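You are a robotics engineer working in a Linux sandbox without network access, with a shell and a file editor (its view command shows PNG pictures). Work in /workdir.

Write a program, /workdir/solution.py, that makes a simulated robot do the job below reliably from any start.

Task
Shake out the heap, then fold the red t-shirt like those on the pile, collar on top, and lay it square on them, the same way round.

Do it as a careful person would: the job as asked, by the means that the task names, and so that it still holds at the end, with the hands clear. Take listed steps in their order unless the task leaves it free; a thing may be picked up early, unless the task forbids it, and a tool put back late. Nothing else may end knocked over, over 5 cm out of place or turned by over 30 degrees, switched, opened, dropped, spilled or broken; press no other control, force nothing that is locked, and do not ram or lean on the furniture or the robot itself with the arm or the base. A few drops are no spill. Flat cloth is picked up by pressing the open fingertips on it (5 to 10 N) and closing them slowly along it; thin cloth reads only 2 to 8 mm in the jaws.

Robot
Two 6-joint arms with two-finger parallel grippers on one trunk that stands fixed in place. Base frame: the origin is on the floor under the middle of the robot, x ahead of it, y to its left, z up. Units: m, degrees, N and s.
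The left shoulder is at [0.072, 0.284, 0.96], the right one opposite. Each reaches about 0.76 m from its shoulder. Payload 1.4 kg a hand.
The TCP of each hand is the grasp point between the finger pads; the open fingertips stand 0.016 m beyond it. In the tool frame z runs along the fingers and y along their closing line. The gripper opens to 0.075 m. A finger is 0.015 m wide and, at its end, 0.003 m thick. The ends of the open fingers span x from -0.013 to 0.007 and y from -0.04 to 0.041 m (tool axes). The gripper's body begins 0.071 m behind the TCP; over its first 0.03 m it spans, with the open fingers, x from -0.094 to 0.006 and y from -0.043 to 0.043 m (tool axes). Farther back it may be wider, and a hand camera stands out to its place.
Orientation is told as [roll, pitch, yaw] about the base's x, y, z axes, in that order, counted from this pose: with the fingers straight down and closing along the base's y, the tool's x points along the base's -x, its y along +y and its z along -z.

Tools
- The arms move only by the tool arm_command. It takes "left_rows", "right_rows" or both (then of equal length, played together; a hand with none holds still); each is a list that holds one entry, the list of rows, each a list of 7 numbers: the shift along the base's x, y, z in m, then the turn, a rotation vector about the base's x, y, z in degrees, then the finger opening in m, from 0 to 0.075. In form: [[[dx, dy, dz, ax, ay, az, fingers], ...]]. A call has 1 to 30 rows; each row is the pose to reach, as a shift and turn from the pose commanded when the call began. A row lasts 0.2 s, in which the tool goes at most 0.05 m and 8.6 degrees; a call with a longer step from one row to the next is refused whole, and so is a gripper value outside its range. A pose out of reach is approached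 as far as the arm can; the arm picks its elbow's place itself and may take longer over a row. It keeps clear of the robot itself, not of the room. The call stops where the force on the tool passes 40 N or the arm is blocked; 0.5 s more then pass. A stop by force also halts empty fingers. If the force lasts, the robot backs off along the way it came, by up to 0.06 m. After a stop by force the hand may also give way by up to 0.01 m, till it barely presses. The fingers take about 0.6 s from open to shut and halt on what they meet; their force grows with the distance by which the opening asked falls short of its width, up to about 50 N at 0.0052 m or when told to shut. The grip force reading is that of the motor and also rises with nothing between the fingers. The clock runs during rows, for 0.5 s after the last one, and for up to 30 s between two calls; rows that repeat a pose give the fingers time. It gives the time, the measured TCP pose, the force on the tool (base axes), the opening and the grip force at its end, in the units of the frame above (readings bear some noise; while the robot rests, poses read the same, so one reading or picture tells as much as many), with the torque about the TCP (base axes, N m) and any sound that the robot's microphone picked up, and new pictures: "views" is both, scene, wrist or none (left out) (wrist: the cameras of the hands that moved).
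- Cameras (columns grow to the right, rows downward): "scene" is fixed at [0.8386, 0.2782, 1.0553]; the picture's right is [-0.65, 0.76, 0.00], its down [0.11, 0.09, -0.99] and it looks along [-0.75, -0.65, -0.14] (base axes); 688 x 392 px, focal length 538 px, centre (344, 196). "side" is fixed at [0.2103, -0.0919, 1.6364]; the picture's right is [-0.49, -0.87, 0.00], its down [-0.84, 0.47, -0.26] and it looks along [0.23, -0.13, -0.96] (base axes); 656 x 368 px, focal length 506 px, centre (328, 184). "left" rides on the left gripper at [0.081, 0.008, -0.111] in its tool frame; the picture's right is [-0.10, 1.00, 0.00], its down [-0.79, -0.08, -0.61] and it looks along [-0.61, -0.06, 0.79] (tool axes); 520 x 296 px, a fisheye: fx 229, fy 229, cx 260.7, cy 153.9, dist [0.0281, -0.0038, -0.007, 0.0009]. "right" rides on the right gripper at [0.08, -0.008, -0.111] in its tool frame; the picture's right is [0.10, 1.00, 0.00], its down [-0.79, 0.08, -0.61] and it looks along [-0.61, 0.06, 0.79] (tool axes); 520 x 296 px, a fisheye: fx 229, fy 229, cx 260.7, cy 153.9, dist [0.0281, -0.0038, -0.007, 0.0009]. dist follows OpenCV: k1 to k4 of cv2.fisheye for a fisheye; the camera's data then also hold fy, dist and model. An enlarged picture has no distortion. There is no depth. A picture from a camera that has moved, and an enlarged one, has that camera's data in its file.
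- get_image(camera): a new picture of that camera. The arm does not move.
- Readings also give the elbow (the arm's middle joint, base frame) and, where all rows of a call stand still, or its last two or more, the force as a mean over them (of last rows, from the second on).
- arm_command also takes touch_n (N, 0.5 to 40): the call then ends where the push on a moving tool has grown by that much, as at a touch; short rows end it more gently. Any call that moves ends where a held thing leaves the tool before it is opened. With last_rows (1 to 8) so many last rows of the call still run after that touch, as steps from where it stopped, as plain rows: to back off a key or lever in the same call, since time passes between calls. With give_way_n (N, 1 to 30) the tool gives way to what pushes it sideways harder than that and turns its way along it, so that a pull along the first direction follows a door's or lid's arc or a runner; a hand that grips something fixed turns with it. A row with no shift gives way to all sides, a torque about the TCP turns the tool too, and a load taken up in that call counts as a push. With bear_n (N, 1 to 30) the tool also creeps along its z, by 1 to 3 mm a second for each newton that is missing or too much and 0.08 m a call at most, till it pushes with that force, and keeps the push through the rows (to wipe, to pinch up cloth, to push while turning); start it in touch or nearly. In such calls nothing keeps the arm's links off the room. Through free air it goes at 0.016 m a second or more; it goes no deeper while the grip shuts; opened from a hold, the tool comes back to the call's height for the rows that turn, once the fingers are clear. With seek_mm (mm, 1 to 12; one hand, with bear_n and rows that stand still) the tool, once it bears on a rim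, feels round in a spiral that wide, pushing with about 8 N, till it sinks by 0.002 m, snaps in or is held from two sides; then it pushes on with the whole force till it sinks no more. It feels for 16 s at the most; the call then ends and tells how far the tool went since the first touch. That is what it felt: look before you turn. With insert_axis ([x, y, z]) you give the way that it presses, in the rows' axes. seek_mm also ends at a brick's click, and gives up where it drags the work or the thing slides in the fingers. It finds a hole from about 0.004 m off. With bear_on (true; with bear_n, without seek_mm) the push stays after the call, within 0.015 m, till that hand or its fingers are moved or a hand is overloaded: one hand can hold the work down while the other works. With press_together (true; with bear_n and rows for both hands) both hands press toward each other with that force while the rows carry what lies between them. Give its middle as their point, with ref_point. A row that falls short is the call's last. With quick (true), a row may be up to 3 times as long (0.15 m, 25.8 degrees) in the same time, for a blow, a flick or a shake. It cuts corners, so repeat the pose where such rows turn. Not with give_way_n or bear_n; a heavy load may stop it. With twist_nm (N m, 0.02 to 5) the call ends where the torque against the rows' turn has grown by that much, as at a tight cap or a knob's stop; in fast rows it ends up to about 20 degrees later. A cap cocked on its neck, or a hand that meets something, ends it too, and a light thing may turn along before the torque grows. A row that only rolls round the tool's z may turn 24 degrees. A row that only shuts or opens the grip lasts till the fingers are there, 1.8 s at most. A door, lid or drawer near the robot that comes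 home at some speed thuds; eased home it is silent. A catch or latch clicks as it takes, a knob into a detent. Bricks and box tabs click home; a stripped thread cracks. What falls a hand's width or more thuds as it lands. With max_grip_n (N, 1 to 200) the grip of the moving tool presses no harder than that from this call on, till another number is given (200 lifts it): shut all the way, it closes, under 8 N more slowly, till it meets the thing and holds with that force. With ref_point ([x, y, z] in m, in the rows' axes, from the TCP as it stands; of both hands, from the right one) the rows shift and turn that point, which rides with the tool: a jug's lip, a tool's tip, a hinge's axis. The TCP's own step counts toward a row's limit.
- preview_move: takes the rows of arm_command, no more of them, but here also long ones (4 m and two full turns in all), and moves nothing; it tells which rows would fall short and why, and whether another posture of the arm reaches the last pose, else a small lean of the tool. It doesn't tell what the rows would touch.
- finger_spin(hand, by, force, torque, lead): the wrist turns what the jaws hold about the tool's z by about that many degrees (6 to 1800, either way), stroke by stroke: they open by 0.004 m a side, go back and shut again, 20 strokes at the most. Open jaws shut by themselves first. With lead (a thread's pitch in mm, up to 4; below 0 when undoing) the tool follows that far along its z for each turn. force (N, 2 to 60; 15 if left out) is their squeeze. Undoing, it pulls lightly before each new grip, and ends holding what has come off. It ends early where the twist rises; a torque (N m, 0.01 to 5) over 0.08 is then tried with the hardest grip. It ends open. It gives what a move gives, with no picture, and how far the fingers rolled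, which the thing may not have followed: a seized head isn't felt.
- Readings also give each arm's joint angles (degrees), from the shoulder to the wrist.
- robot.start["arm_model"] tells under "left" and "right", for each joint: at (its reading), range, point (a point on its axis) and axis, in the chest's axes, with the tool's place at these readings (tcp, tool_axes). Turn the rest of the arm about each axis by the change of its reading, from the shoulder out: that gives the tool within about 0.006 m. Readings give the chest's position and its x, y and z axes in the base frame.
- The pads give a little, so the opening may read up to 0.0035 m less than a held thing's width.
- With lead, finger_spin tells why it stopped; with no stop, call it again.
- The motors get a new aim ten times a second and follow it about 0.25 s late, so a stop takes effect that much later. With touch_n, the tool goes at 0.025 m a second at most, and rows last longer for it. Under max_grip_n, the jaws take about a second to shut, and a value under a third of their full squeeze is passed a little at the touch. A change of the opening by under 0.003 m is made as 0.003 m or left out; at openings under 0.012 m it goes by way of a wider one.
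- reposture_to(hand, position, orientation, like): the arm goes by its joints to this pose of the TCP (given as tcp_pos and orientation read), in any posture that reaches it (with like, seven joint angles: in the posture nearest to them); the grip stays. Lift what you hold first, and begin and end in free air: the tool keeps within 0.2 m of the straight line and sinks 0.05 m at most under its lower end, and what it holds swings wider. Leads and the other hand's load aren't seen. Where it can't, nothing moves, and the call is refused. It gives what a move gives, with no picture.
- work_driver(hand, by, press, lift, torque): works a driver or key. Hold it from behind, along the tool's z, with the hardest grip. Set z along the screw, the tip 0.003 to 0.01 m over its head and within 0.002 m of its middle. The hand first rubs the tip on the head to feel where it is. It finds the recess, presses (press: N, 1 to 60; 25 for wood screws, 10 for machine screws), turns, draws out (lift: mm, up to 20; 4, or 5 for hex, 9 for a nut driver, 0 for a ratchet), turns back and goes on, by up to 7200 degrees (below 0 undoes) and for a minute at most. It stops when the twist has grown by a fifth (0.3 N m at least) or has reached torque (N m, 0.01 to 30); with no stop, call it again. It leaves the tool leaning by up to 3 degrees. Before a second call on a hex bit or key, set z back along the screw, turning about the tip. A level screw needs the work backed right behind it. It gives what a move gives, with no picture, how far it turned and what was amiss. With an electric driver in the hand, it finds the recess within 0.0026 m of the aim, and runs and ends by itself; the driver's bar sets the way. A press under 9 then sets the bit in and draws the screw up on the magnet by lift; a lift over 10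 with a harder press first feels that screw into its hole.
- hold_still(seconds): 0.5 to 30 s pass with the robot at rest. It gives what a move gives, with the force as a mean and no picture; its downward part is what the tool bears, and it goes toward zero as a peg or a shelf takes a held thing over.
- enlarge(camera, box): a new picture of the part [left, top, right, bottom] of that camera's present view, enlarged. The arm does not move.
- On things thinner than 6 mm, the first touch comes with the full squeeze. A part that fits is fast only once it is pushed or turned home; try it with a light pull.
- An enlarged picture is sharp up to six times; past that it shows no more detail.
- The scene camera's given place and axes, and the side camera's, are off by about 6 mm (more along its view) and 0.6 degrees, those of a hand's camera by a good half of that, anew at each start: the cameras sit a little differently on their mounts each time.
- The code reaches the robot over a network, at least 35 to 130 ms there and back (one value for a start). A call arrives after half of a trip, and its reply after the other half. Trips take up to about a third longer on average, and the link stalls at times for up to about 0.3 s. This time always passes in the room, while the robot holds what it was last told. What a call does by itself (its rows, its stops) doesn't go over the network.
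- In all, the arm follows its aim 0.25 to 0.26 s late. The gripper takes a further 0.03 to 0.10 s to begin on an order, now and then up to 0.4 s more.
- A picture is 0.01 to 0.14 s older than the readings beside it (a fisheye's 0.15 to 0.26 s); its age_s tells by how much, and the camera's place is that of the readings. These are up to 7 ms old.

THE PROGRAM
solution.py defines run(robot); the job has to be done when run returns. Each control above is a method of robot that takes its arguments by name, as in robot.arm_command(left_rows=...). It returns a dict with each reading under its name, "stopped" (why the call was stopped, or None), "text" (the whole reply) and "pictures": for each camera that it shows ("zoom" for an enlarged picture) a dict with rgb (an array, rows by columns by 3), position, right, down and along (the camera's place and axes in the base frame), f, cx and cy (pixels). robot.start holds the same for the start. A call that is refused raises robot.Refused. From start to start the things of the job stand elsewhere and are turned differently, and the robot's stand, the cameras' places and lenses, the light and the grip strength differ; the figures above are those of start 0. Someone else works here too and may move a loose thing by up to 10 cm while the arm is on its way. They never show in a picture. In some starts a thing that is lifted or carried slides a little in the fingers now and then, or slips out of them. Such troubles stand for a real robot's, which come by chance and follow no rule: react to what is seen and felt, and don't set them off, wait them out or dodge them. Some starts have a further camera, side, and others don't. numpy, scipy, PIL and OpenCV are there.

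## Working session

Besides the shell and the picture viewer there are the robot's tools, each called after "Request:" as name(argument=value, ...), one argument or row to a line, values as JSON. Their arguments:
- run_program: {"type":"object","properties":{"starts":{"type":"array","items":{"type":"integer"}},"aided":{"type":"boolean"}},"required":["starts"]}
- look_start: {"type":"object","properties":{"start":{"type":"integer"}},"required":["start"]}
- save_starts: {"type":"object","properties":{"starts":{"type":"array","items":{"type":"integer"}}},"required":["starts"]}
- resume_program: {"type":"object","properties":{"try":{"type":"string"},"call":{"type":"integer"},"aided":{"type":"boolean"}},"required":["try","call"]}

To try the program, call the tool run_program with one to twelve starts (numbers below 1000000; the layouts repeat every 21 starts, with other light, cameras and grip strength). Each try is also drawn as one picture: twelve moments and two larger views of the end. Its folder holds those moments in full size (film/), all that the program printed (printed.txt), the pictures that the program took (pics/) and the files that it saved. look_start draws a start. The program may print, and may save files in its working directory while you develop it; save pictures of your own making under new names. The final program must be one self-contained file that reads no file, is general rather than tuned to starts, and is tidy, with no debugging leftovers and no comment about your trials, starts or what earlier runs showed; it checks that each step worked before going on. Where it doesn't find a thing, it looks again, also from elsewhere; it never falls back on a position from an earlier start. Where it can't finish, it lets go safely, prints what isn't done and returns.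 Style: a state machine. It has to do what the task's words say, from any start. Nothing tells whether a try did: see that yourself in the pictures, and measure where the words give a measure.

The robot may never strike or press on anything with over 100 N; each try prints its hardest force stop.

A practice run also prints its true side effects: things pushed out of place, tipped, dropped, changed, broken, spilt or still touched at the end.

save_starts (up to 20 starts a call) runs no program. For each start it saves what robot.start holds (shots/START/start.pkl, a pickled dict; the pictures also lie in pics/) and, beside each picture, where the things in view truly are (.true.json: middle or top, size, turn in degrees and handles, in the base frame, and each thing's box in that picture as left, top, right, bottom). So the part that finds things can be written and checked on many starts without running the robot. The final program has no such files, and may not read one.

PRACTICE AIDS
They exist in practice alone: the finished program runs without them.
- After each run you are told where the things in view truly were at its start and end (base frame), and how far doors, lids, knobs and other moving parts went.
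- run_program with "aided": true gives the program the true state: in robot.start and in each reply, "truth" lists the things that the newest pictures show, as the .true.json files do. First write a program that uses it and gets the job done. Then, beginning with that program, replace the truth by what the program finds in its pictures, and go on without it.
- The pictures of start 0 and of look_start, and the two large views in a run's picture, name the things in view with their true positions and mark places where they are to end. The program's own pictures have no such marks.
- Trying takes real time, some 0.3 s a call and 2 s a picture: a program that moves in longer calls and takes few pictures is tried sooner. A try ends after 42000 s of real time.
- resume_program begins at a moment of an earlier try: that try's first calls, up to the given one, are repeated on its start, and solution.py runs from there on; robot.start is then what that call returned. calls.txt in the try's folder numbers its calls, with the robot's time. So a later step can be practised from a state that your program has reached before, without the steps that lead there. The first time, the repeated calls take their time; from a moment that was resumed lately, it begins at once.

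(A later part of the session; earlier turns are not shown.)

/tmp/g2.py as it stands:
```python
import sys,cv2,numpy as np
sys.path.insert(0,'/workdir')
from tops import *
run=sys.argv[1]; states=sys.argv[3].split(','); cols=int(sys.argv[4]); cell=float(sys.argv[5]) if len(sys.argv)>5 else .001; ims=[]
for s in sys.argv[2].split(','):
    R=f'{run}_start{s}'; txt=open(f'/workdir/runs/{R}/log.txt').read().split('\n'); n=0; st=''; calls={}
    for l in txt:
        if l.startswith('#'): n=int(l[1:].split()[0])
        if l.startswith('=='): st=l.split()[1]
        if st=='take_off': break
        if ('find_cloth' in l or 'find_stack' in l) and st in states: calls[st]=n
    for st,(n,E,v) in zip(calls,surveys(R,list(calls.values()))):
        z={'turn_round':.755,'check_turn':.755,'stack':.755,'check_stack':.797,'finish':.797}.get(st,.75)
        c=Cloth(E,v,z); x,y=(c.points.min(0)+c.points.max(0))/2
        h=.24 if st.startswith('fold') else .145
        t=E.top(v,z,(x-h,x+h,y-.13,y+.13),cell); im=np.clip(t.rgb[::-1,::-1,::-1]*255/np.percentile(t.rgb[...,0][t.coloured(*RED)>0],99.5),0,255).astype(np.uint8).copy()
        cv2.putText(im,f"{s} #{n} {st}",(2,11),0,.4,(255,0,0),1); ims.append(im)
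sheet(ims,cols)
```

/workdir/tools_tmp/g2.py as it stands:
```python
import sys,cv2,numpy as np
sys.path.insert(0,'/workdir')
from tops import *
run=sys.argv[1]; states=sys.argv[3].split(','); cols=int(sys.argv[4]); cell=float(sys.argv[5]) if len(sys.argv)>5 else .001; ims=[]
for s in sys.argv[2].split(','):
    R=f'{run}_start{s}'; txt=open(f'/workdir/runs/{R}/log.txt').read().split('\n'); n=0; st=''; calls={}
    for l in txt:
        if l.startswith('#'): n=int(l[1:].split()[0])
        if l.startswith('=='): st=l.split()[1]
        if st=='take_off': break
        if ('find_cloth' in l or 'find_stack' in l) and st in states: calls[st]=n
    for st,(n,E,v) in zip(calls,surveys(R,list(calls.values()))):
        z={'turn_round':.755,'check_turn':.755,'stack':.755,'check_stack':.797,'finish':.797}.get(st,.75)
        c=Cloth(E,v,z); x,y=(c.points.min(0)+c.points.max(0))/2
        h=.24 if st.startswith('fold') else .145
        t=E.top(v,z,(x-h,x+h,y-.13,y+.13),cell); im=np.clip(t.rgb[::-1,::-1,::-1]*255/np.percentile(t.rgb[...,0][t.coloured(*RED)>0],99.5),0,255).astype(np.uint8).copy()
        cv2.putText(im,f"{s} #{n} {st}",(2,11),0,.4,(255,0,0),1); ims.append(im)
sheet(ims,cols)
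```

Request:
run_program(
  starts=[224,225,232,233,234,239,240,241,243,245,246,254],
)

```text
start 224: the program ran to its end; ended at 365 s after 105 calls; force stops 0; side effects: none; picture: runs/038_start224/film.png
truly, at the start (base frame, m): red t-shirt middle [0.294, -0.377, 0.774], its own corners (two of the hem, then the upper outer ends) [[0.36, -0.376, 0.742], [0.313, -0.373, 0.742], [0.265, -0.283, 0.741], [0.343, -0.45, 0.741]], the middle of its top edge [0.221, -0.377, 0.747], 19% lying open; cardboard flat middle [0.484, -0.007, 0.767], turned -91.0 degrees
truly, at the end (base frame, m): red t-shirt middle [0.444, -0.707, 0.801], its own corners (two of the hem, then the upper outer ends) [[0.532, -0.716, 0.786], [0.421, -0.615, 0.759], [0.441, -0.787, 0.79], [0.45, -0.701, 0.783]], the middle of its top edge [0.559, -0.744, 0.783], 25% lying open

start 225: the program ran to its end; ended at 358 s after 95 calls; force stops 0; side effects: none; picture: runs/038_start225/film.png
truly, at the start (base frame, m): red t-shirt middle [0.294, -0.277, 0.774], its own corners (two of the hem, then the upper outer ends) [[0.36, -0.276, 0.742], [0.313, -0.273, 0.742], [0.265, -0.183, 0.741], [0.343, -0.35, 0.741]], the middle of its top edge [0.221, -0.277, 0.747], 19% lying open; cardboard flat middle [0.475, 0.137, 0.767], turned -116.0 degrees
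truly, at the end (base frame, m): red t-shirt middle [0.548, -0.742, 0.797], its own corners (two of the hem, then the upper outer ends) [[0.631, -0.66, 0.794], [0.653, -0.71, 0.795], [0.555, -0.774, 0.8], [0.573, -0.792, 0.79]], the middle of its top edge [0.627, -0.695, 0.794], 26% lying open

start 232: the program ran to its end; ended at 385 s after 101 calls; force stops 0; side effects: none; picture: runs/038_start232/film.png
truly, at the start (base frame, m): red t-shirt middle [0.344, -0.327, 0.774], its own corners (two of the hem, then the upper outer ends) [[0.41, -0.326, 0.742], [0.363, -0.323, 0.742], [0.315, -0.233, 0.741], [0.393, -0.4, 0.741]], the middle of its top edge [0.271, -0.327, 0.747], 19% lying open; cardboard flat middle [0.528, 0.086, 0.767], turned -66.0 degrees
truly, at the end (base frame, m): red t-shirt middle [0.475, -0.742, 0.796], its own corners (two of the hem, then the upper outer ends) [[0.576, -0.689, 0.797], [0.583, -0.724, 0.804], [0.48, -0.771, 0.805], [0.485, -0.758, 0.786]], the middle of its top edge [0.551, -0.7, 0.799], 26% lying open

start 233: the program ran to its end; ended at 361 s after 98 calls; force stops 0; side effects: kids pile was pushed out of place; picture: runs/038_start233/film.png
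truly, at the start (base frame, m): red t-shirt middle [0.344, -0.377, 0.774], its own corners (two of the hem, then the upper outer ends) [[0.41, -0.376, 0.742], [0.363, -0.373, 0.742], [0.315, -0.283, 0.741], [0.393, -0.45, 0.741]], the middle of its top edge [0.271, -0.377, 0.747], 19% lying open; cardboard flat middle [0.493, 0.007, 0.767], turned -101.0 degrees
truly, at the end (base frame, m): red t-shirt middle [0.572, -0.799, 0.795], its own corners (two of the hem, then the upper outer ends) [[0.683, -0.82, 0.793], [0.648, -0.878, 0.797], [0.584, -0.815, 0.806], [0.584, -0.805, 0.786]], the middle of its top edge [0.669, -0.824, 0.793], 27% lying open

start 234: the program ran to its end; ended at 374 s after 102 calls; force stops 0; side effects: none; picture: runs/038_start234/film.png
truly, at the start (base frame, m): red t-shirt middle [0.344, -0.377, 0.774], its own corners (two of the hem, then the upper outer ends) [[0.41, -0.376, 0.742], [0.363, -0.373, 0.742], [0.315, -0.283, 0.741], [0.393, -0.45, 0.741]], the middle of its top edge [0.271, -0.377, 0.747], 19% lying open; cardboard flat middle [0.524, -0.006, 0.767], turned -72.0 degrees
truly, at the end (base frame, m): red t-shirt middle [0.568, -0.788, 0.794], its own corners (two of the hem, then the upper outer ends) [[0.644, -0.72, 0.791], [0.672, -0.755, 0.792], [0.586, -0.814, 0.8], [0.603, -0.761, 0.799]], the middle of its top edge [0.655, -0.742, 0.788], 27% lying open

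start 239: the program ran to its end; ended at 358 s after 104 calls; force stops 0; side effects: none; picture: runs/038_start239/film.png
truly, at the start (base frame, m): red t-shirt middle [0.294, -0.327, 0.774], its own corners (two of the hem, then the upper outer ends) [[0.36, -0.326, 0.742], [0.313, -0.323, 0.742], [0.265, -0.233, 0.741], [0.343, -0.4, 0.741]], the middle of its top edge [0.221, -0.327, 0.747], 19% lying open; cardboard flat middle [0.456, 0.084, 0.767], turned -67.0 degrees
truly, at the end (base frame, m): red t-shirt middle [0.396, -0.652, 0.797], its own corners (two of the hem, then the upper outer ends) [[0.496, -0.665, 0.797], [0.482, -0.697, 0.799], [0.398, -0.713, 0.803], [0.38, -0.707, 0.8]], the middle of its top edge [0.484, -0.683, 0.809], 23% lying open

start 240: the program ran to its end; ended at 370 s after 103 calls; force stops 0; side effects: none; picture: runs/038_start240/film.png
truly, at the start (base frame, m): red t-shirt middle [0.344, -0.327, 0.774], its own corners (two of the hem, then the upper outer ends) [[0.41, -0.326, 0.742], [0.363, -0.323, 0.742], [0.315, -0.233, 0.741], [0.393, -0.4, 0.741]], the middle of its top edge [0.271, -0.327, 0.747], 19% lying open; cardboard flat middle [0.526, 0.038, 0.767], turned -81.0 degrees
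truly, at the end (base frame, m): red t-shirt middle [0.606, -0.705, 0.795], its own corners (two of the hem, then the upper outer ends) [[0.699, -0.724, 0.797], [0.688, -0.769, 0.798], [0.586, -0.741, 0.795], [0.604, -0.703, 0.788]], the middle of its top edge [0.697, -0.745, 0.791], 26% lying open

start 241: the program ran to its end; ended at 462 s after 130 calls; force stops 0; side effects: none; picture: runs/038_start241/film.png
truly, at the start (base frame, m): red t-shirt middle [0.444, -0.327, 0.774], its own corners (two of the hem, then the upper outer ends) [[0.51, -0.326, 0.742], [0.463, -0.323, 0.742], [0.415, -0.233, 0.741], [0.493, -0.4, 0.741]], the middle of its top edge [0.371, -0.327, 0.747], 19% lying open
truly, at the end (base frame, m): red t-shirt middle [0.577, -0.788, 0.794], its own corners (two of the hem, then the upper outer ends) [[0.678, -0.743, 0.791], [0.684, -0.795, 0.8], [0.588, -0.844, 0.797], [0.546, -0.795, 0.786]], the middle of its top edge [0.68, -0.788, 0.802], 27% lying open

start 243: the program ran to its end; ended at 370 s after 99 calls; force stops 0; side effects: none; picture: runs/038_start243/film.png
truly, at the start (base frame, m): red t-shirt middle [0.294, -0.277, 0.774], its own corners (two of the hem, then the upper outer ends) [[0.36, -0.276, 0.742], [0.313, -0.273, 0.742], [0.265, -0.183, 0.741], [0.343, -0.35, 0.741]], the middle of its top edge [0.221, -0.277, 0.747], 19% lying open; cardboard flat middle [0.477, 0.136, 0.767], turned -109.0 degrees; folded yellow t-shirt middle [0.437, -0.66, 0.771], turned -68.0 degrees; folded blue t-shirt middle [0.439, -0.668, 0.75], turned -70.0 degrees
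truly, at the end (base frame, m): red t-shirt middle [0.455, -0.694, 0.795], its own corners (two of the hem, then the upper outer ends) [[0.539, -0.619, 0.792], [0.569, -0.702, 0.792], [0.466, -0.714, 0.787], [0.469, -0.67, 0.791]], the middle of its top edge [0.546, -0.655, 0.788], 29% lying open

start 245: the program ran to its end; ended at 355 s after 98 calls; force stops 0; side effects: none; picture: runs/038_start245/film.png
truly, at the start (base frame, m): red t-shirt middle [0.294, -0.377, 0.774], its own corners (two of the hem, then the upper outer ends) [[0.36, -0.376, 0.742], [0.313, -0.373, 0.742], [0.265, -0.283, 0.741], [0.343, -0.45, 0.741]], the middle of its top edge [0.221, -0.377, 0.747], 19% lying open; cardboard flat middle [0.484, -0.007, 0.767], turned -91.0 degrees; folded yellow t-shirt middle [0.455, -0.719, 0.771], turned -105.0 degrees; folded blue t-shirt middle [0.451, -0.728, 0.75], turned -108.0 degrees
truly, at the end (base frame, m): red t-shirt middle [0.446, -0.704, 0.802], its own corners (two of the hem, then the upper outer ends) [[0.533, -0.72, 0.793], [0.424, -0.74, 0.791], [0.436, -0.794, 0.791], [0.452, -0.729, 0.782]], the middle of its top edge [0.554, -0.739, 0.791], 23% lying open

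start 246: the program ran to its end; ended at 339 s after 95 calls; force stops 0; side effects: kids pile was pushed out of place; picture: runs/038_start246/film.png
truly, at the start (base frame, m): red t-shirt middle [0.294, -0.277, 0.774], its own corners (two of the hem, then the upper outer ends) [[0.36, -0.276, 0.742], [0.313, -0.273, 0.742], [0.265, -0.183, 0.741], [0.343, -0.35, 0.741]], the middle of its top edge [0.221, -0.277, 0.747], 19% lying open; cardboard flat middle [0.475, 0.137, 0.767], turned -116.0 degrees
truly, at the end (base frame, m): red t-shirt middle [0.589, -0.747, 0.793], its own corners (two of the hem, then the upper outer ends) [[0.663, -0.661, 0.792], [0.696, -0.713, 0.792], [0.594, -0.746, 0.8], [0.623, -0.78, 0.79]], the middle of its top edge [0.676, -0.698, 0.787], 27% lying open

start 254: the program ran to its end; ended at 369 s after 104 calls; force stops 0; side effects: none; picture: runs/038_start254/film.png
truly, at the start (base frame, m): red t-shirt middle [0.344, -0.377, 0.774], its own corners (two of the hem, then the upper outer ends) [[0.41, -0.376, 0.742], [0.363, -0.373, 0.742], [0.315, -0.283, 0.741], [0.393, -0.45, 0.741]], the middle of its top edge [0.271, -0.377, 0.747], 19% lying open; cardboard flat middle [0.493, 0.007, 0.767], turned -101.0 degrees
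truly, at the end (base frame, m): red t-shirt middle [0.586, -0.804, 0.795], its own corners (two of the hem, then the upper outer ends) [[0.694, -0.822, 0.796], [0.676, -0.852, 0.791], [0.603, -0.873, 0.791], [0.59, -0.815, 0.797]], the middle of its top edge [0.681, -0.835, 0.789], 26% lying open
```

```bash
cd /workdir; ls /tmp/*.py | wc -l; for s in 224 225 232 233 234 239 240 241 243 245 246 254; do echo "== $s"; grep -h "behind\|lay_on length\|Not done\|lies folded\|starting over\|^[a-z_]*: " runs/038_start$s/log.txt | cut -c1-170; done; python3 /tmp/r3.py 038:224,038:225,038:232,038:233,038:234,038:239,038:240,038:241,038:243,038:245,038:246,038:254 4
```

```text
104
== 224
inspect_shirt: left hand out of reach, approached as far as the arm can: row 2 (row 2: the arm would meet the robot's body; short by 0.019 m and 0.0 degrees)
    behind left Frame([ 0.359 -0.013  6.708]) red 0.02 seen 1.00 False
    behind right Frame([ 0.359 -0.013  6.708]) red 0.00 seen 1.00 False
    lay_on length 0.226 hanging 0.178 aside -0.007 {'left': array([0.003, 0.   ]), 'right': array([ 0.01 , -0.004])}
The shirt lies folded on the pile.
== 225
    behind left Frame([0.376 0.005 3.446]) red 0.00 seen 1.00 False
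    behind right Frame([0.376 0.005 3.446]) red 0.00 seen 1.00 False
    lay_on length 0.206 hanging 0.159 aside 0.000 {'left': array([-0.001, -0.   ]), 'right': array([ 0.004, -0.003])}
The shirt lies folded on the pile.
== 232
    behind left Frame([0.377 0.02  2.26 ]) red 0.00 seen 1.00 False
    behind right Frame([0.377 0.02  2.26 ]) red 0.00 seen 1.00 False
    lay_on length 0.201 hanging 0.151 aside 0.009 {'left': array([0.006, 0.   ]), 'right': array([0.002, 0.001])}
The shirt lies folded on the pile.
== 233
    behind left Frame([  0.361   0.029 354.678]) red 0.00 seen 1.00 False
    behind right Frame([  0.361   0.029 354.678]) red 0.00 seen 1.00 False
    lay_on length 0.210 hanging 0.162 aside -0.003 {'left': array([-0.004,  0.   ]), 'right': array([ 0.002, -0.003])}
The shirt lies folded on the pile.
== 234
    behind left Frame([  0.361   0.016 357.169]) red 0.00 seen 1.00 False
    behind right Frame([  0.361   0.016 357.169]) red 0.00 seen 1.00 False
    lay_on length 0.212 hanging 0.164 aside -0.008 {'left': array([ 0.005, -0.   ]), 'right': array([ 0.004, -0.003])}
The shirt lies folded on the pile.
== 239
    behind left Frame([0.364 0.022 0.713]) red 0.00 seen 1.00 False
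    behind right Frame([0.364 0.022 0.713]) red 0.00 seen 1.00 False
    lay_on length 0.214 hanging 0.165 aside 0.006 {'left': array([0.008, 0.   ]), 'right': array([ 0.006, -0.004])}
The shirt lies folded on the pile.
== 240
stack: stopped in row 4 (right hand): the held thing left the tool; the commanded pose is now the measured one
    behind left Frame([  0.377   0.026 359.909]) red 0.00 seen 1.00 False
    behind right Frame([  0.377   0.026 359.909]) red 0.00 seen 1.00 False
    lay_on length 0.207 hanging 0.152 aside -0.001 {'left': array([ 0.002, -0.   ]), 'right': array([ 0.   , -0.002])}
The shirt lies folded on the pile.
== 241
    behind left Frame([  0.413   0.016 359.069]) red 0.00 seen 1.00 False
    behind right Frame([  0.413   0.016 359.069]) red 0.00 seen 1.00 False
    lay_on length 0.209 hanging 0.161 aside -0.008 {'left': array([-0.,  0.]), 'right': array([ 0.002, -0.003])}
The shirt lies folded on the pile.
== 243
    behind left Frame([  0.357   0.027 346.274]) red 0.00 seen 1.00 False
    behind right Frame([  0.357   0.027 346.274]) red 0.00 seen 0.97 False
    lay_on length 0.208 hanging 0.159 aside -0.007 {'left': array([-0.004,  0.001]), 'right': array([-0.01 ,  0.004])}
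The shirt lies folded on the pile.
== 245
    behind left Frame([ 0.354 -0.02   5.928]) red 0.00 seen 1.00 False
    behind right Frame([ 0.354 -0.02   5.928]) red 0.00 seen 1.00 False
    lay_on length 0.221 hanging 0.172 aside -0.008 {'left': array([-0.004, -0.   ]), 'right': array([ 0.006, -0.003])}
The shirt lies folded on the pile.
== 246
    behind left Frame([0.371 0.012 0.512]) red 0.00 seen 1.00 False
    behind right Frame([0.371 0.012 0.512]) red 0.00 seen 1.00 False
    lay_on length 0.205 hanging 0.156 aside -0.004 {'left': array([-0.01, -0.  ]), 'right': array([-0.002,  0.   ])}
Not done: the shirt is not folded neatly with its collar in the middle; the pile cannot be pushed back to its place
== 254
    behind left Frame([  0.363   0.035 358.263]) red 0.00 seen 1.00 False
    behind right Frame([  0.363   0.035 358.263]) red 0.00 seen 1.00 False
    lay_on length 0.208 hanging 0.159 aside 0.005 {'left': array([ 0.003, -0.   ]), 'right': array([ 0.   , -0.005])}
The shirt lies folded on the pile.
224 size [0.203 0.174] off [-0.003  0.013] turn 2 corners 0.018 out 0.026  zoom 1 neckline 7.0 v 0.016
225 size [0.203 0.174] off [ 0.01  -0.009] turn 6 corners 0.024 out 0.024  zoom 1 neckline 6.0 v -0.002
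232 size [0.2   0.178] off [ 0.02  -0.002] turn 2 corners 0.025 out 0.021  zoom 1 neckline 5.3 v -0.002
233 size [0.209 0.18 ] off [ 0.005 -0.006] turn 4 corners 0.015 out 0.015  zoom 1 neckline 5.5 v 0.008
234 size [0.203 0.185] off [0.003 0.002] turn 2 corners 0.018 out 0.019  zoom 1 neckline 6.7 v -0.008
239 size [0.2   0.166] off [0.    0.003] turn 0 corners 0.007 out 0.003  zoom 1 neckline 7.1 v -0.020
240 size [0.204 0.178] off [0.005 0.003] turn -4 corners 0.012 out 0.011  zoom 1 neckline 6.0 v 0.024
241 size [0.207 0.186] off [ 0.006 -0.001] turn -1 corners 0.013 out 0.021  zoom 1 neckline 6.2 v -0.012
243 size [0.204 0.191] off [ 0.001 -0.   ] turn -0 corners 0.010 out 0.012  zoom 1 neckline 4.4 v 0.000
245 size [0.198 0.169] off [-0.011  0.008] turn 4 corners 0.018 out 0.018  zoom 1 neckline 6.0 v 0.008
246 size [0.202 0.178] off [-0.006 -0.012] turn 12 corners 0.037 out 0.031  zoom 1 neckline 5.0 v 0.012
254 size [0.201 0.173] off [ 0.007 -0.   ] turn -2 corners 0.012 out 0.011  zoom 1 neckline 7.0 v 0.008
```

View /workdir/view/a.jpg

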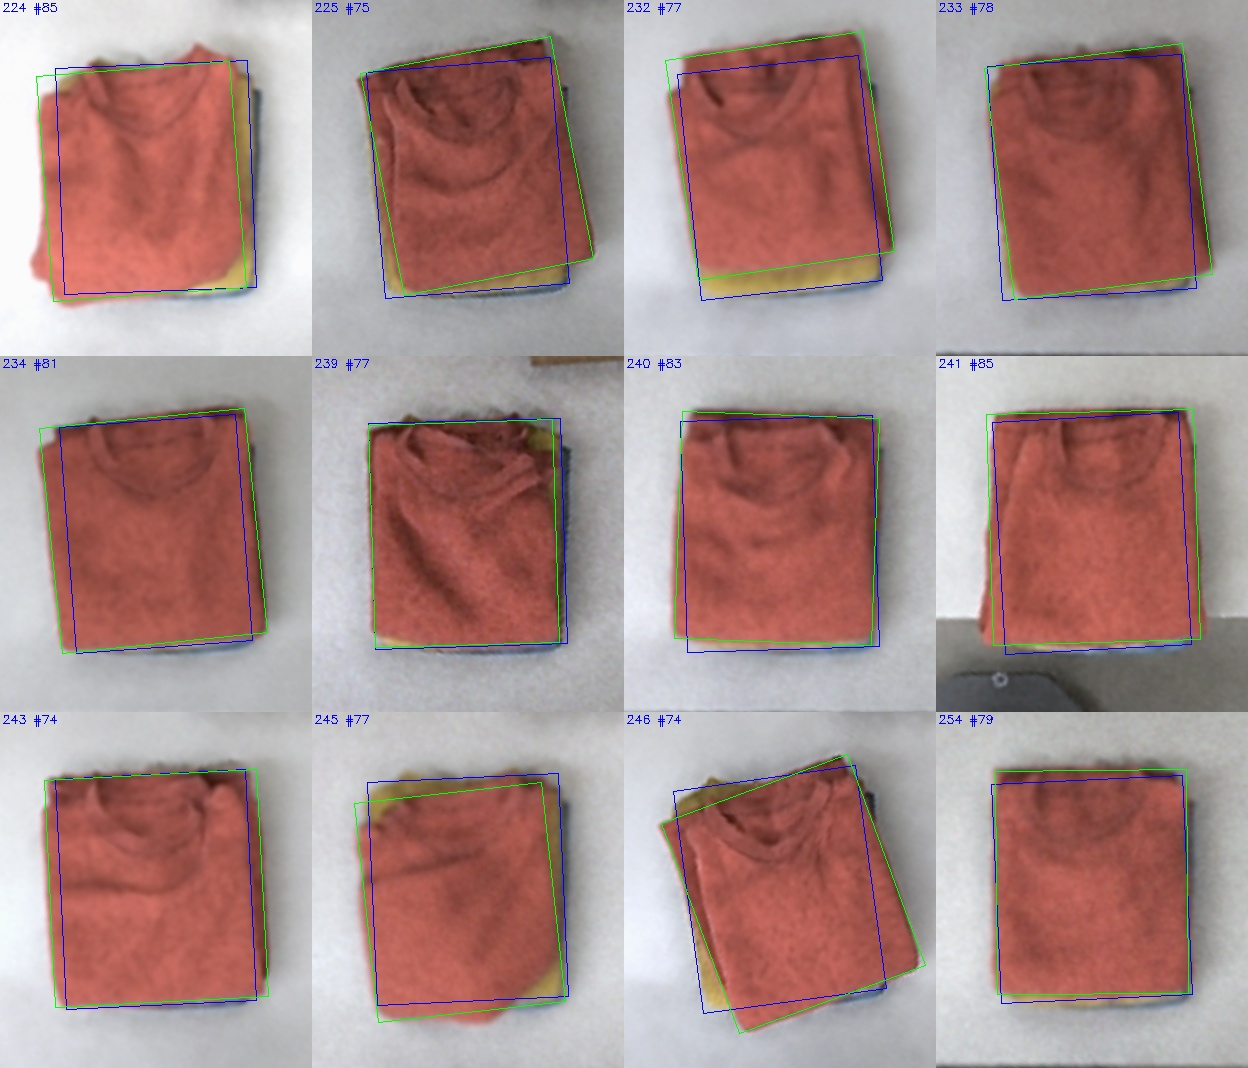

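```bash
cd /workdir && python3 /tmp/o38.py 038 224,225,232,233,234,239,240,241,243,245,246,254 5; cp view/a.jpg view/b.jpg; python3 /tmp/g2.py 038 224,225,232,233,234,239,240,241,243,245,246,254 finish 4 0.0009
```

```text
224 [0.226 0.175] shoulder->fold 0.230 aside -0.007 angle -173
225 [0.206 0.177] shoulder->fold 0.211 aside 0.000 angle -177
232 [0.201 0.171] shoulder->fold 0.203 aside 0.009 angle -178
233 [0.21  0.173] shoulder->fold 0.214 aside -0.003 angle 175
234 [0.212 0.182] shoulder->fold 0.216 aside -0.008 angle 177
239 [0.214 0.168] shoulder->fold 0.217 aside 0.006 angle -179
240 [0.207 0.172] shoulder->fold 0.210 aside 0.001 angle 180
240 [0.207 0.172] shoulder->fold 0.204 aside -0.001 angle 180
241 [0.209 0.183] shoulder->fold 0.213 aside -0.008 angle 179
243 [0.208 0.183] shoulder->fold 0.211 aside -0.007 angle 166
245 [0.221 0.175] shoulder->fold 0.224 aside -0.008 angle -174
246 [0.205 0.179] shoulder->fold 0.208 aside -0.004 angle -179
254 [0.208 0.173] shoulder->fold 0.211 aside 0.005 angle 178
```

View /workdir/view/b.jpg

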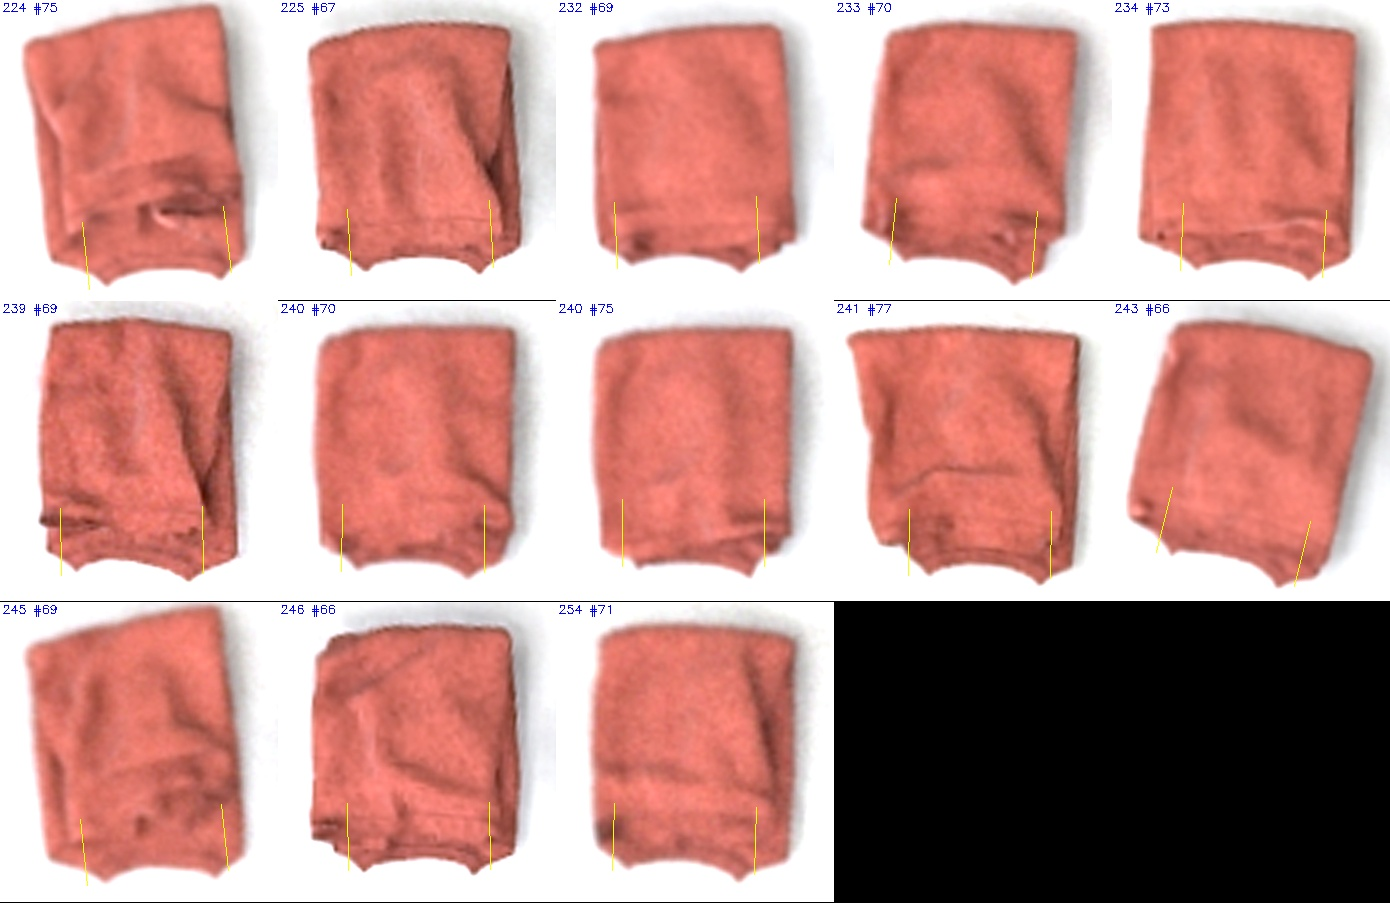

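View /workdir/view/a.jpg

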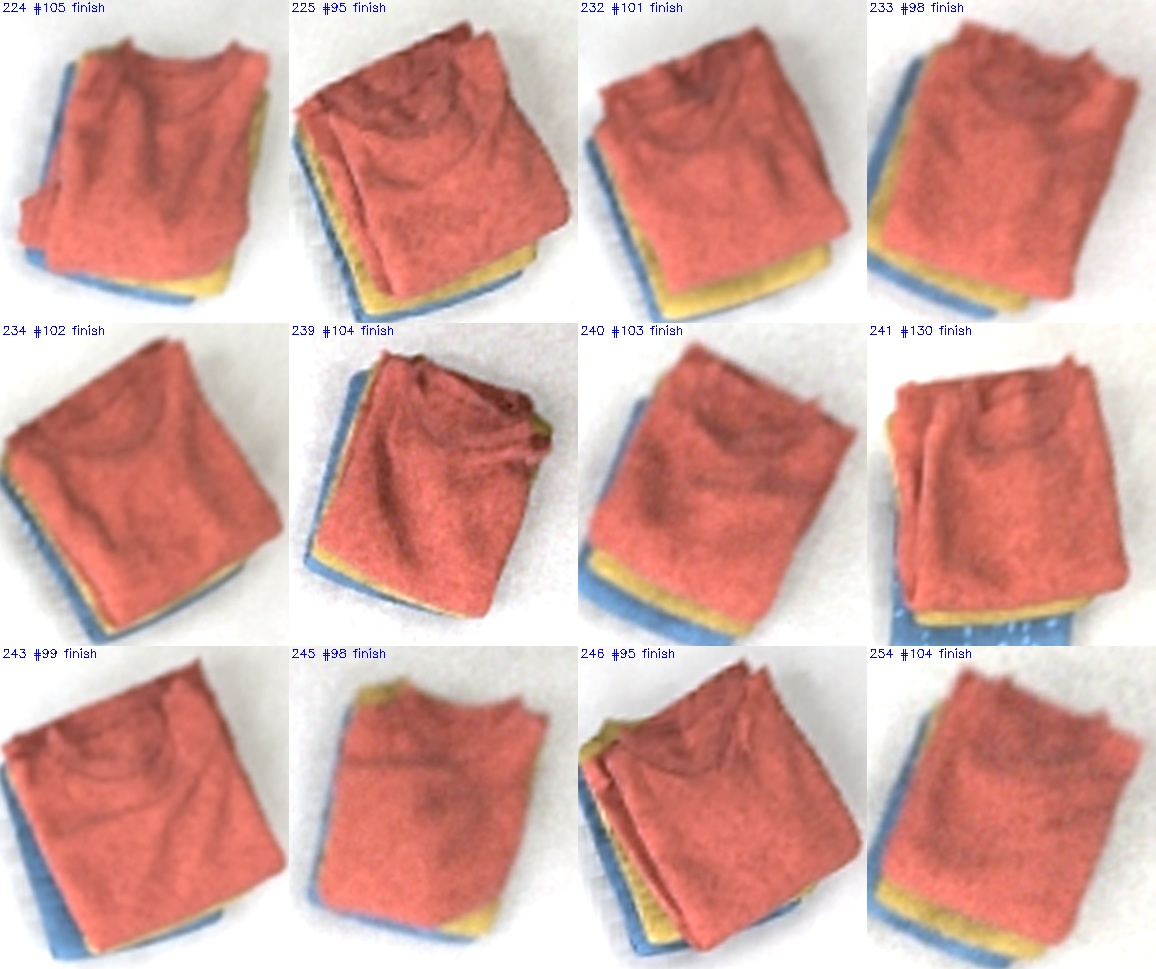

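```bash
cd /workdir && for s in 241 233 246; do echo "== $s"; awk '/== fetch_pile/{f=1} f' runs/038_start$s/log.txt | grep -v "^#\|offset\|behind\|==" | sed 's/\[0.014 0.014 7.   \] \. \.//; s/\[0.025 0.02  8.   \] \. \.//' | grep -v "^  > \(push\|tow\)" | cut -c1-190; done; cat /tmp/p38.py
```

```text
== 241
    find_pile . . -> Box([ 0.549 -0.808 84.039] [0.168 0.209])
    neckline . . Frame([ 0.653 -0.818 -5.961]) 0.782 -> (10.536865, 0.010)
    neckline . . Frame([  0.446  -0.797 174.039]) 0.782 -> (2.754162, -0.010)
    plan_slide Box([ 0.549 -0.808 -5.961] [0.209 0.168]) [ 0.427 -0.215  0.   ]  -> ([-0.015  0.039], [ 0.435 -0.658  4.879])
    find_pile . . -> Box([ 0.443 -0.665  4.714] [0.205 0.173])
    plan_slide Box([ 0.443 -0.665  4.714] [0.209 0.168]) [ 0.427 -0.215  0.   ]  -> ([-0.006  0.04 ], [ 0.43  -0.377 -1.886])
    find_pile . . -> Box([ 0.435 -0.381  2.972] [0.207 0.175])
    plan_slide Box([ 0.435 -0.381  2.972] [0.209 0.168]) [ 0.427 -0.215  0.   ]  -> ([-0.004  0.04 ], [ 0.427 -0.217  0.692])
    find_pile . . -> Box([ 0.431 -0.224  3.129] [0.207 0.175])
    plan_slide Box([ 0.431 -0.224  3.129] [0.209 0.168]) [ 0.427 -0.215  0.   ]  -> None
    find_cloth . . -> area 0.040 len 0.228 hem 0.00
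    find_parcel <<run_path>.TopView object at 0x7f315aa03c50> -> Box([ 0.521  0.022 89.069] [0.183 0.209])
  > lay_on_pile . . Box([  0.521   0.022 179.069] [0.209 0.183]) Box([ 0.431 -0.224  3.129] [0.209 0.168])
    lay_on length 0.209 hanging 0.161 aside -0.008 {'left': array([-0.,  0.]), 'right': array([ 0.002, -0.003])}
    find_cloth . . -> area 0.045 len 0.228 hem 0.00
    find_parcel <<run_path>.TopView object at 0x7f3144e32ad0> -> Box([ 0.437 -0.225 91.645] [0.186 0.207])
    neckline . . Frame([ 0.54  -0.218  3.129]) 0.796 0.060 -> (5.755724, -0.010)
    find_stack . . -> Box([ 0.436 -0.225 91.47 ] [0.184 0.206])
    plan_slide Box([ 0.436 -0.225  1.47 ] [0.209 0.168]) [ 0.549 -0.808 -5.961]  -> ([ -0.004   0.084 -90.    180.   ], [  0.451  -0.468 -14.991])
    find_stack . . -> Box([ 0.415 -0.448 72.156] [0.186 0.206])
    plan_slide Box([  0.415  -0.448 -17.844] [0.209 0.168]) [ 0.549 -0.808 -5.961]  -> ([ -0.03    0.084 -90.    180.   ], [  0.425  -0.732 -18.262])
    find_stack . . -> Box([ 0.385 -0.711 60.936] [0.187 0.197])
    plan_slide Box([  0.385  -0.711 -29.064] [0.209 0.168]) [ 0.549 -0.808 -5.961]  -> ([ -0.046   0.084 -90.      0.   ], [  0.382  -0.756 -22.352])
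    find_stack . . -> Box([ 0.38  -0.751 68.545] [0.183 0.196])
    plan_slide Box([  0.38   -0.751 -21.455] [0.209 0.168]) [ 0.549 -0.808 -5.961]  -> ([-0.104 -0.014 -0.     0.   ], [ 0.434 -0.778 -8.18 ])
    find_stack . . -> Box([ 0.437 -0.739 10.747] [0.2  0.18])
    plan_slide Box([ 0.437 -0.739 10.747] [0.209 0.168]) [ 0.549 -0.808 -5.961]  -> ([  0.023   0.084 -90.      0.   ], [ 0.448 -0.792 -0.249])
    find_stack . . -> Box([ 0.416 -0.789 79.81 ] [0.177 0.212])
    plan_slide Box([  0.416  -0.789 -10.19 ] [0.209 0.168]) [ 0.549 -0.808 -5.961]  -> ([-0.104 -0.006  0.     0.   ], [ 0.547 -0.806 -7.185])
    find_stack . . -> Box([ 0.502 -0.794 91.747] [0.177 0.251])
    plan_slide Box([ 0.502 -0.794  1.747] [0.209 0.168]) [ 0.549 -0.808 -5.961]  -> ([-0.104  0.026 -0.     0.   ], [ 0.55  -0.804 -5.411])
    find_stack . . -> Box([ 0.523 -0.793 93.231] [0.177 0.21 ])
    plan_slide Box([ 0.523 -0.793  3.231] [0.209 0.168]) [ 0.549 -0.808 -5.961]  -> ([-0.104  0.026 -0.     0.   ], [ 0.553 -0.796 -3.87 ])
    find_stack . . -> Box([ 0.566 -0.793 94.302] [0.177 0.25 ])
    plan_slide Box([ 0.566 -0.793  4.302] [0.209 0.168]) [ 0.549 -0.808 -5.961]  -> None
    find_tray . . -> Box([ 0.788 -0.379  1.579] [0.256 0.198])
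  > slide_tray . Box([ 0.788 -0.379  1.579] [0.256 0.198]) Box([  0.661   0.073 121.335] [0.258 0.194])
    find_tray . . -> Box([ 0.57   0.052 76.719] [0.256 0.196])
  > slide_tray . Box([ 0.57   0.052 76.719] [0.256 0.196]) Box([  0.661   0.073 121.335] [0.258 0.194])
    find_tray . . -> Box([ 0.663  0.071 28.726] [0.194 0.258])
    find_stack . . -> Box([ 0.566 -0.795  4.631] [0.25  0.176])
The shirt lies folded on the pile.
== 233
    find_pile . . -> Box([ 0.551 -0.841 59.631] [0.175 0.211])
    neckline . . Frame([  0.642  -0.894 -30.369]) 0.782 -> (10.352991, 0.004)
    neckline . . Frame([  0.461  -0.788 149.631]) 0.782 -> (2.9772496, -0.008)
    plan_slide Box([  0.551  -0.841 -30.369] [0.211 0.175]) [ 0.415 -0.215  0.   ]  -> ([-0.062  0.05 ], [  0.437  -0.576 -27.837])
    find_pile . . -> Box([ 0.447 -0.584 68.417] [0.176 0.206])
    plan_slide Box([  0.447  -0.584 -21.583] [0.211 0.175]) [ 0.415 -0.215  0.   ]  -> ([0.013 0.044], [ 0.447 -0.393 -2.524])
    find_pile . . -> Box([ 0.443 -0.407  5.747] [0.208 0.175])
    plan_slide Box([ 0.443 -0.407  5.747] [0.211 0.175]) [ 0.415 -0.215  0.   ]  -> ([-0.009  0.039], [ 0.415 -0.217  0.865])
    find_pile . . -> Box([ 0.417 -0.223  3.51 ] [0.208 0.175])
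    plan_slide Box([ 0.417 -0.223  3.51 ] [0.211 0.175]) [ 0.415 -0.215  0.   ]  -> None
    find_cloth . . -> area 0.037 len 0.232 hem 0.00
    find_parcel <<run_path>.TopView object at 0x7f03e0703c50> -> Box([ 0.47   0.021 84.678] [0.173 0.21 ])
  > lay_on_pile . . Box([  0.47    0.021 174.678] [0.21  0.173]) Box([ 0.417 -0.223  3.51 ] [0.211 0.175])
    lay_on length 0.210 hanging 0.162 aside -0.003 {'left': array([-0.004,  0.   ]), 'right': array([ 0.002, -0.003])}
    find_cloth . . -> area 0.043 len 0.240 hem 0.00
    find_parcel <<run_path>.TopView object at 0x7f03e0703c50> -> Box([ 0.423 -0.229  7.296] [0.209 0.18 ])
    neckline . . Frame([ 0.527 -0.216  3.51 ]) 0.796 0.060 -> (6.196815, 0.014)
    find_stack . . -> Box([ 0.422 -0.229  7.416] [0.207 0.178])
    plan_slide Box([ 0.422 -0.229  7.416] [0.211 0.175]) [  0.551  -0.841 -30.369]  -> ([ -0.008   0.087 -90.    180.   ], [ 0.481 -0.522  0.305])
    find_stack . . -> Box([ 0.465 -0.524  6.968] [0.205 0.178])
    plan_slide Box([ 0.465 -0.524  6.968] [0.211 0.175]) [  0.551  -0.841 -30.369]  -> ([  0.029   0.087 -90.      0.   ], [  0.412  -0.744 -26.268])
    find_stack . . -> Box([ 0.434 -0.728 71.512] [0.192 0.201])
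    plan_slide Box([  0.434  -0.728 -18.488] [0.211 0.175]) [  0.551  -0.841 -30.369]  -> ([-0.105  0.029 -0.     0.   ], [  0.553  -0.835 -28.916])
    find_stack . . -> Box([ 0.578 -0.817 69.678] [0.19  0.218])
    plan_slide Box([  0.578  -0.817 -20.322] [0.211 0.175]) [  0.551  -0.841 -30.369]  -> None
    find_tray . . -> Box([ 0.8   -0.368  4.942] [0.261 0.199])
  > slide_tray . Box([ 0.8   -0.368  4.942] [0.261 0.199]) Box([ 0.493  0.003 78.92 ] [0.257 0.196])
    find_tray . . -> Box([ 0.495 -0.019 79.475] [0.257 0.196])
    find_stack . . -> Box([ 0.579 -0.817 68.753] [0.194 0.218])
The shirt lies folded on the pile.
== 246
    find_pile . . -> Box([ 0.536 -0.741 19.436] [0.202 0.166])
    neckline . . Frame([ 0.631 -0.707 19.436]) 0.782 -> (9.283885, 0.012)
    neckline . . Frame([  0.441  -0.775 199.436]) 0.782 -> (2.3526149, -0.014)
    plan_slide Box([ 0.536 -0.741 19.436] [0.202 0.166]) [ 0.415 -0.215  0.   ]  -> ([-0.02   0.039], [ 0.482 -0.497 -0.897])
    find_pile . . -> Box([ 0.481 -0.492  3.757] [0.203 0.173])
    plan_slide Box([ 0.481 -0.492  3.757] [0.202 0.166]) [ 0.415 -0.215  0.   ]  -> ([-0.009  0.039], [ 0.419 -0.217  1.628])
    find_pile . . -> Box([ 0.419 -0.22   7.851] [0.205 0.173])
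    plan_slide Box([ 0.419 -0.22   7.851] [0.202 0.166]) [ 0.415 -0.215  0.   ]  -> None
    find_cloth . . -> area 0.037 len 0.222 hem 0.00
    find_parcel <<run_path>.TopView object at 0x7fa54953ad50> -> Box([ 0.477  0.017 90.512] [0.179 0.205])
  > lay_on_pile . . Box([   0.477    0.017 -179.488] [0.205 0.179]) Box([ 0.419 -0.22   7.851] [0.202 0.166])
    lay_on length 0.205 hanging 0.156 aside -0.004 {'left': array([-0.01, -0.  ]), 'right': array([-0.002,  0.   ])}
    find_cloth . . -> area 0.042 len 0.262 hem 0.27
    find_parcel <<run_path>.TopView object at 0x7fa55f103c50> -> Box([ 0.415 -0.232 20.303] [0.202 0.178])
    neckline . . Frame([ 0.524 -0.206  7.851]) 0.796 0.060 -> (4.9225984, 0.008)
    find_stack . . -> Box([ 0.415 -0.231 19.125] [0.202 0.178])
    plan_slide Box([ 0.415 -0.231 19.125] [0.202 0.166]) [ 0.536 -0.741 19.436]  -> ([  0.014   0.083 -90.      0.   ], [ 0.464 -0.52  20.335])
    find_stack . . -> Box([ 0.494 -0.517 31.967] [0.201 0.177])
    plan_slide Box([ 0.494 -0.517 31.967] [0.202 0.166]) [ 0.536 -0.741 19.436]  -> ([  0.035   0.083 -90.      0.   ], [ 0.519 -0.649 24.731])
    find_stack . . -> Box([ 0.55  -0.641 35.249] [0.199 0.191])
    plan_slide Box([ 0.55  -0.641 35.249] [0.202 0.166]) [ 0.536 -0.741 19.436]  -> ([  0.043   0.083 -90.      0.   ], [ 0.555 -0.747 18.706])
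    find_stack . . -> Box([ 0.596 -0.748 31.045] [0.196 0.185])
    plan_slide Box([ 0.596 -0.748 31.045] [0.202 0.166]) [ 0.536 -0.741 19.436]  -> None
    find_tray . . -> Box([ 0.747 -0.375  3.748] [0.254 0.195])
  > slide_tray . Box([ 0.747 -0.375  3.748] [0.254 0.195]) Box([ 0.479  0.134 64.003] [0.252 0.197])
    find_tray . . -> Box([ 0.488  0.11  62.674] [0.252 0.196])
    find_stack . . -> Box([ 0.595 -0.748 30.724] [0.197 0.184])
Not done: the shirt is not folded neatly with its collar in the middle; the pile cannot be pushed back to its place
import sys; sys.path.insert(0,'/workdir')
from tops import *
import prog
def fs(E,v,h):
    top=E.top(v,PILE_TOP+h); return fit_box(top,pile_mask(top)|top.coloured(*RED),PILE_HEIGHT+h-.005,.014)
for spec in sys.argv[1].split(','):
    R=spec.replace(':','_start'); txt=open(f'/workdir/runs/{R}/log.txt').read().split('\n'); n=0; todo=[]; plan=None
    for l in txt:
        if l.startswith('#'): n=int(l[1:].split()[0])
        if '> push' in l: a=[float(x) for x in re.findall(r'-?\d+\.?\d*(?:e[-+]\d+)?',l)]; plan=np.array(a[-3:]); d=towards(plan[2]+a[2])
        if 'find_stack' in l and plan is not None and 'Box' in l: todo.append((n,plan,d)); plan=None
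    o=[]
    for (c,plan,d),(n,E,v) in zip(todo,surveys(R,[t[0] for t in todo])):
        s='y%.2f'%plan[1]
        for h in(.01,.03):
            P=fs(E,v,h); s+=' None' if not P else ' (%+.0f %+.0f %+.0f)'%(1000*(P.origin-plan[:2])@d,1000*(P.origin-plan[:2])@turned(d,90),wrap(P.angle-plan[2],90))
        o.append(s)
    print(spec,' | '.join(o))
```

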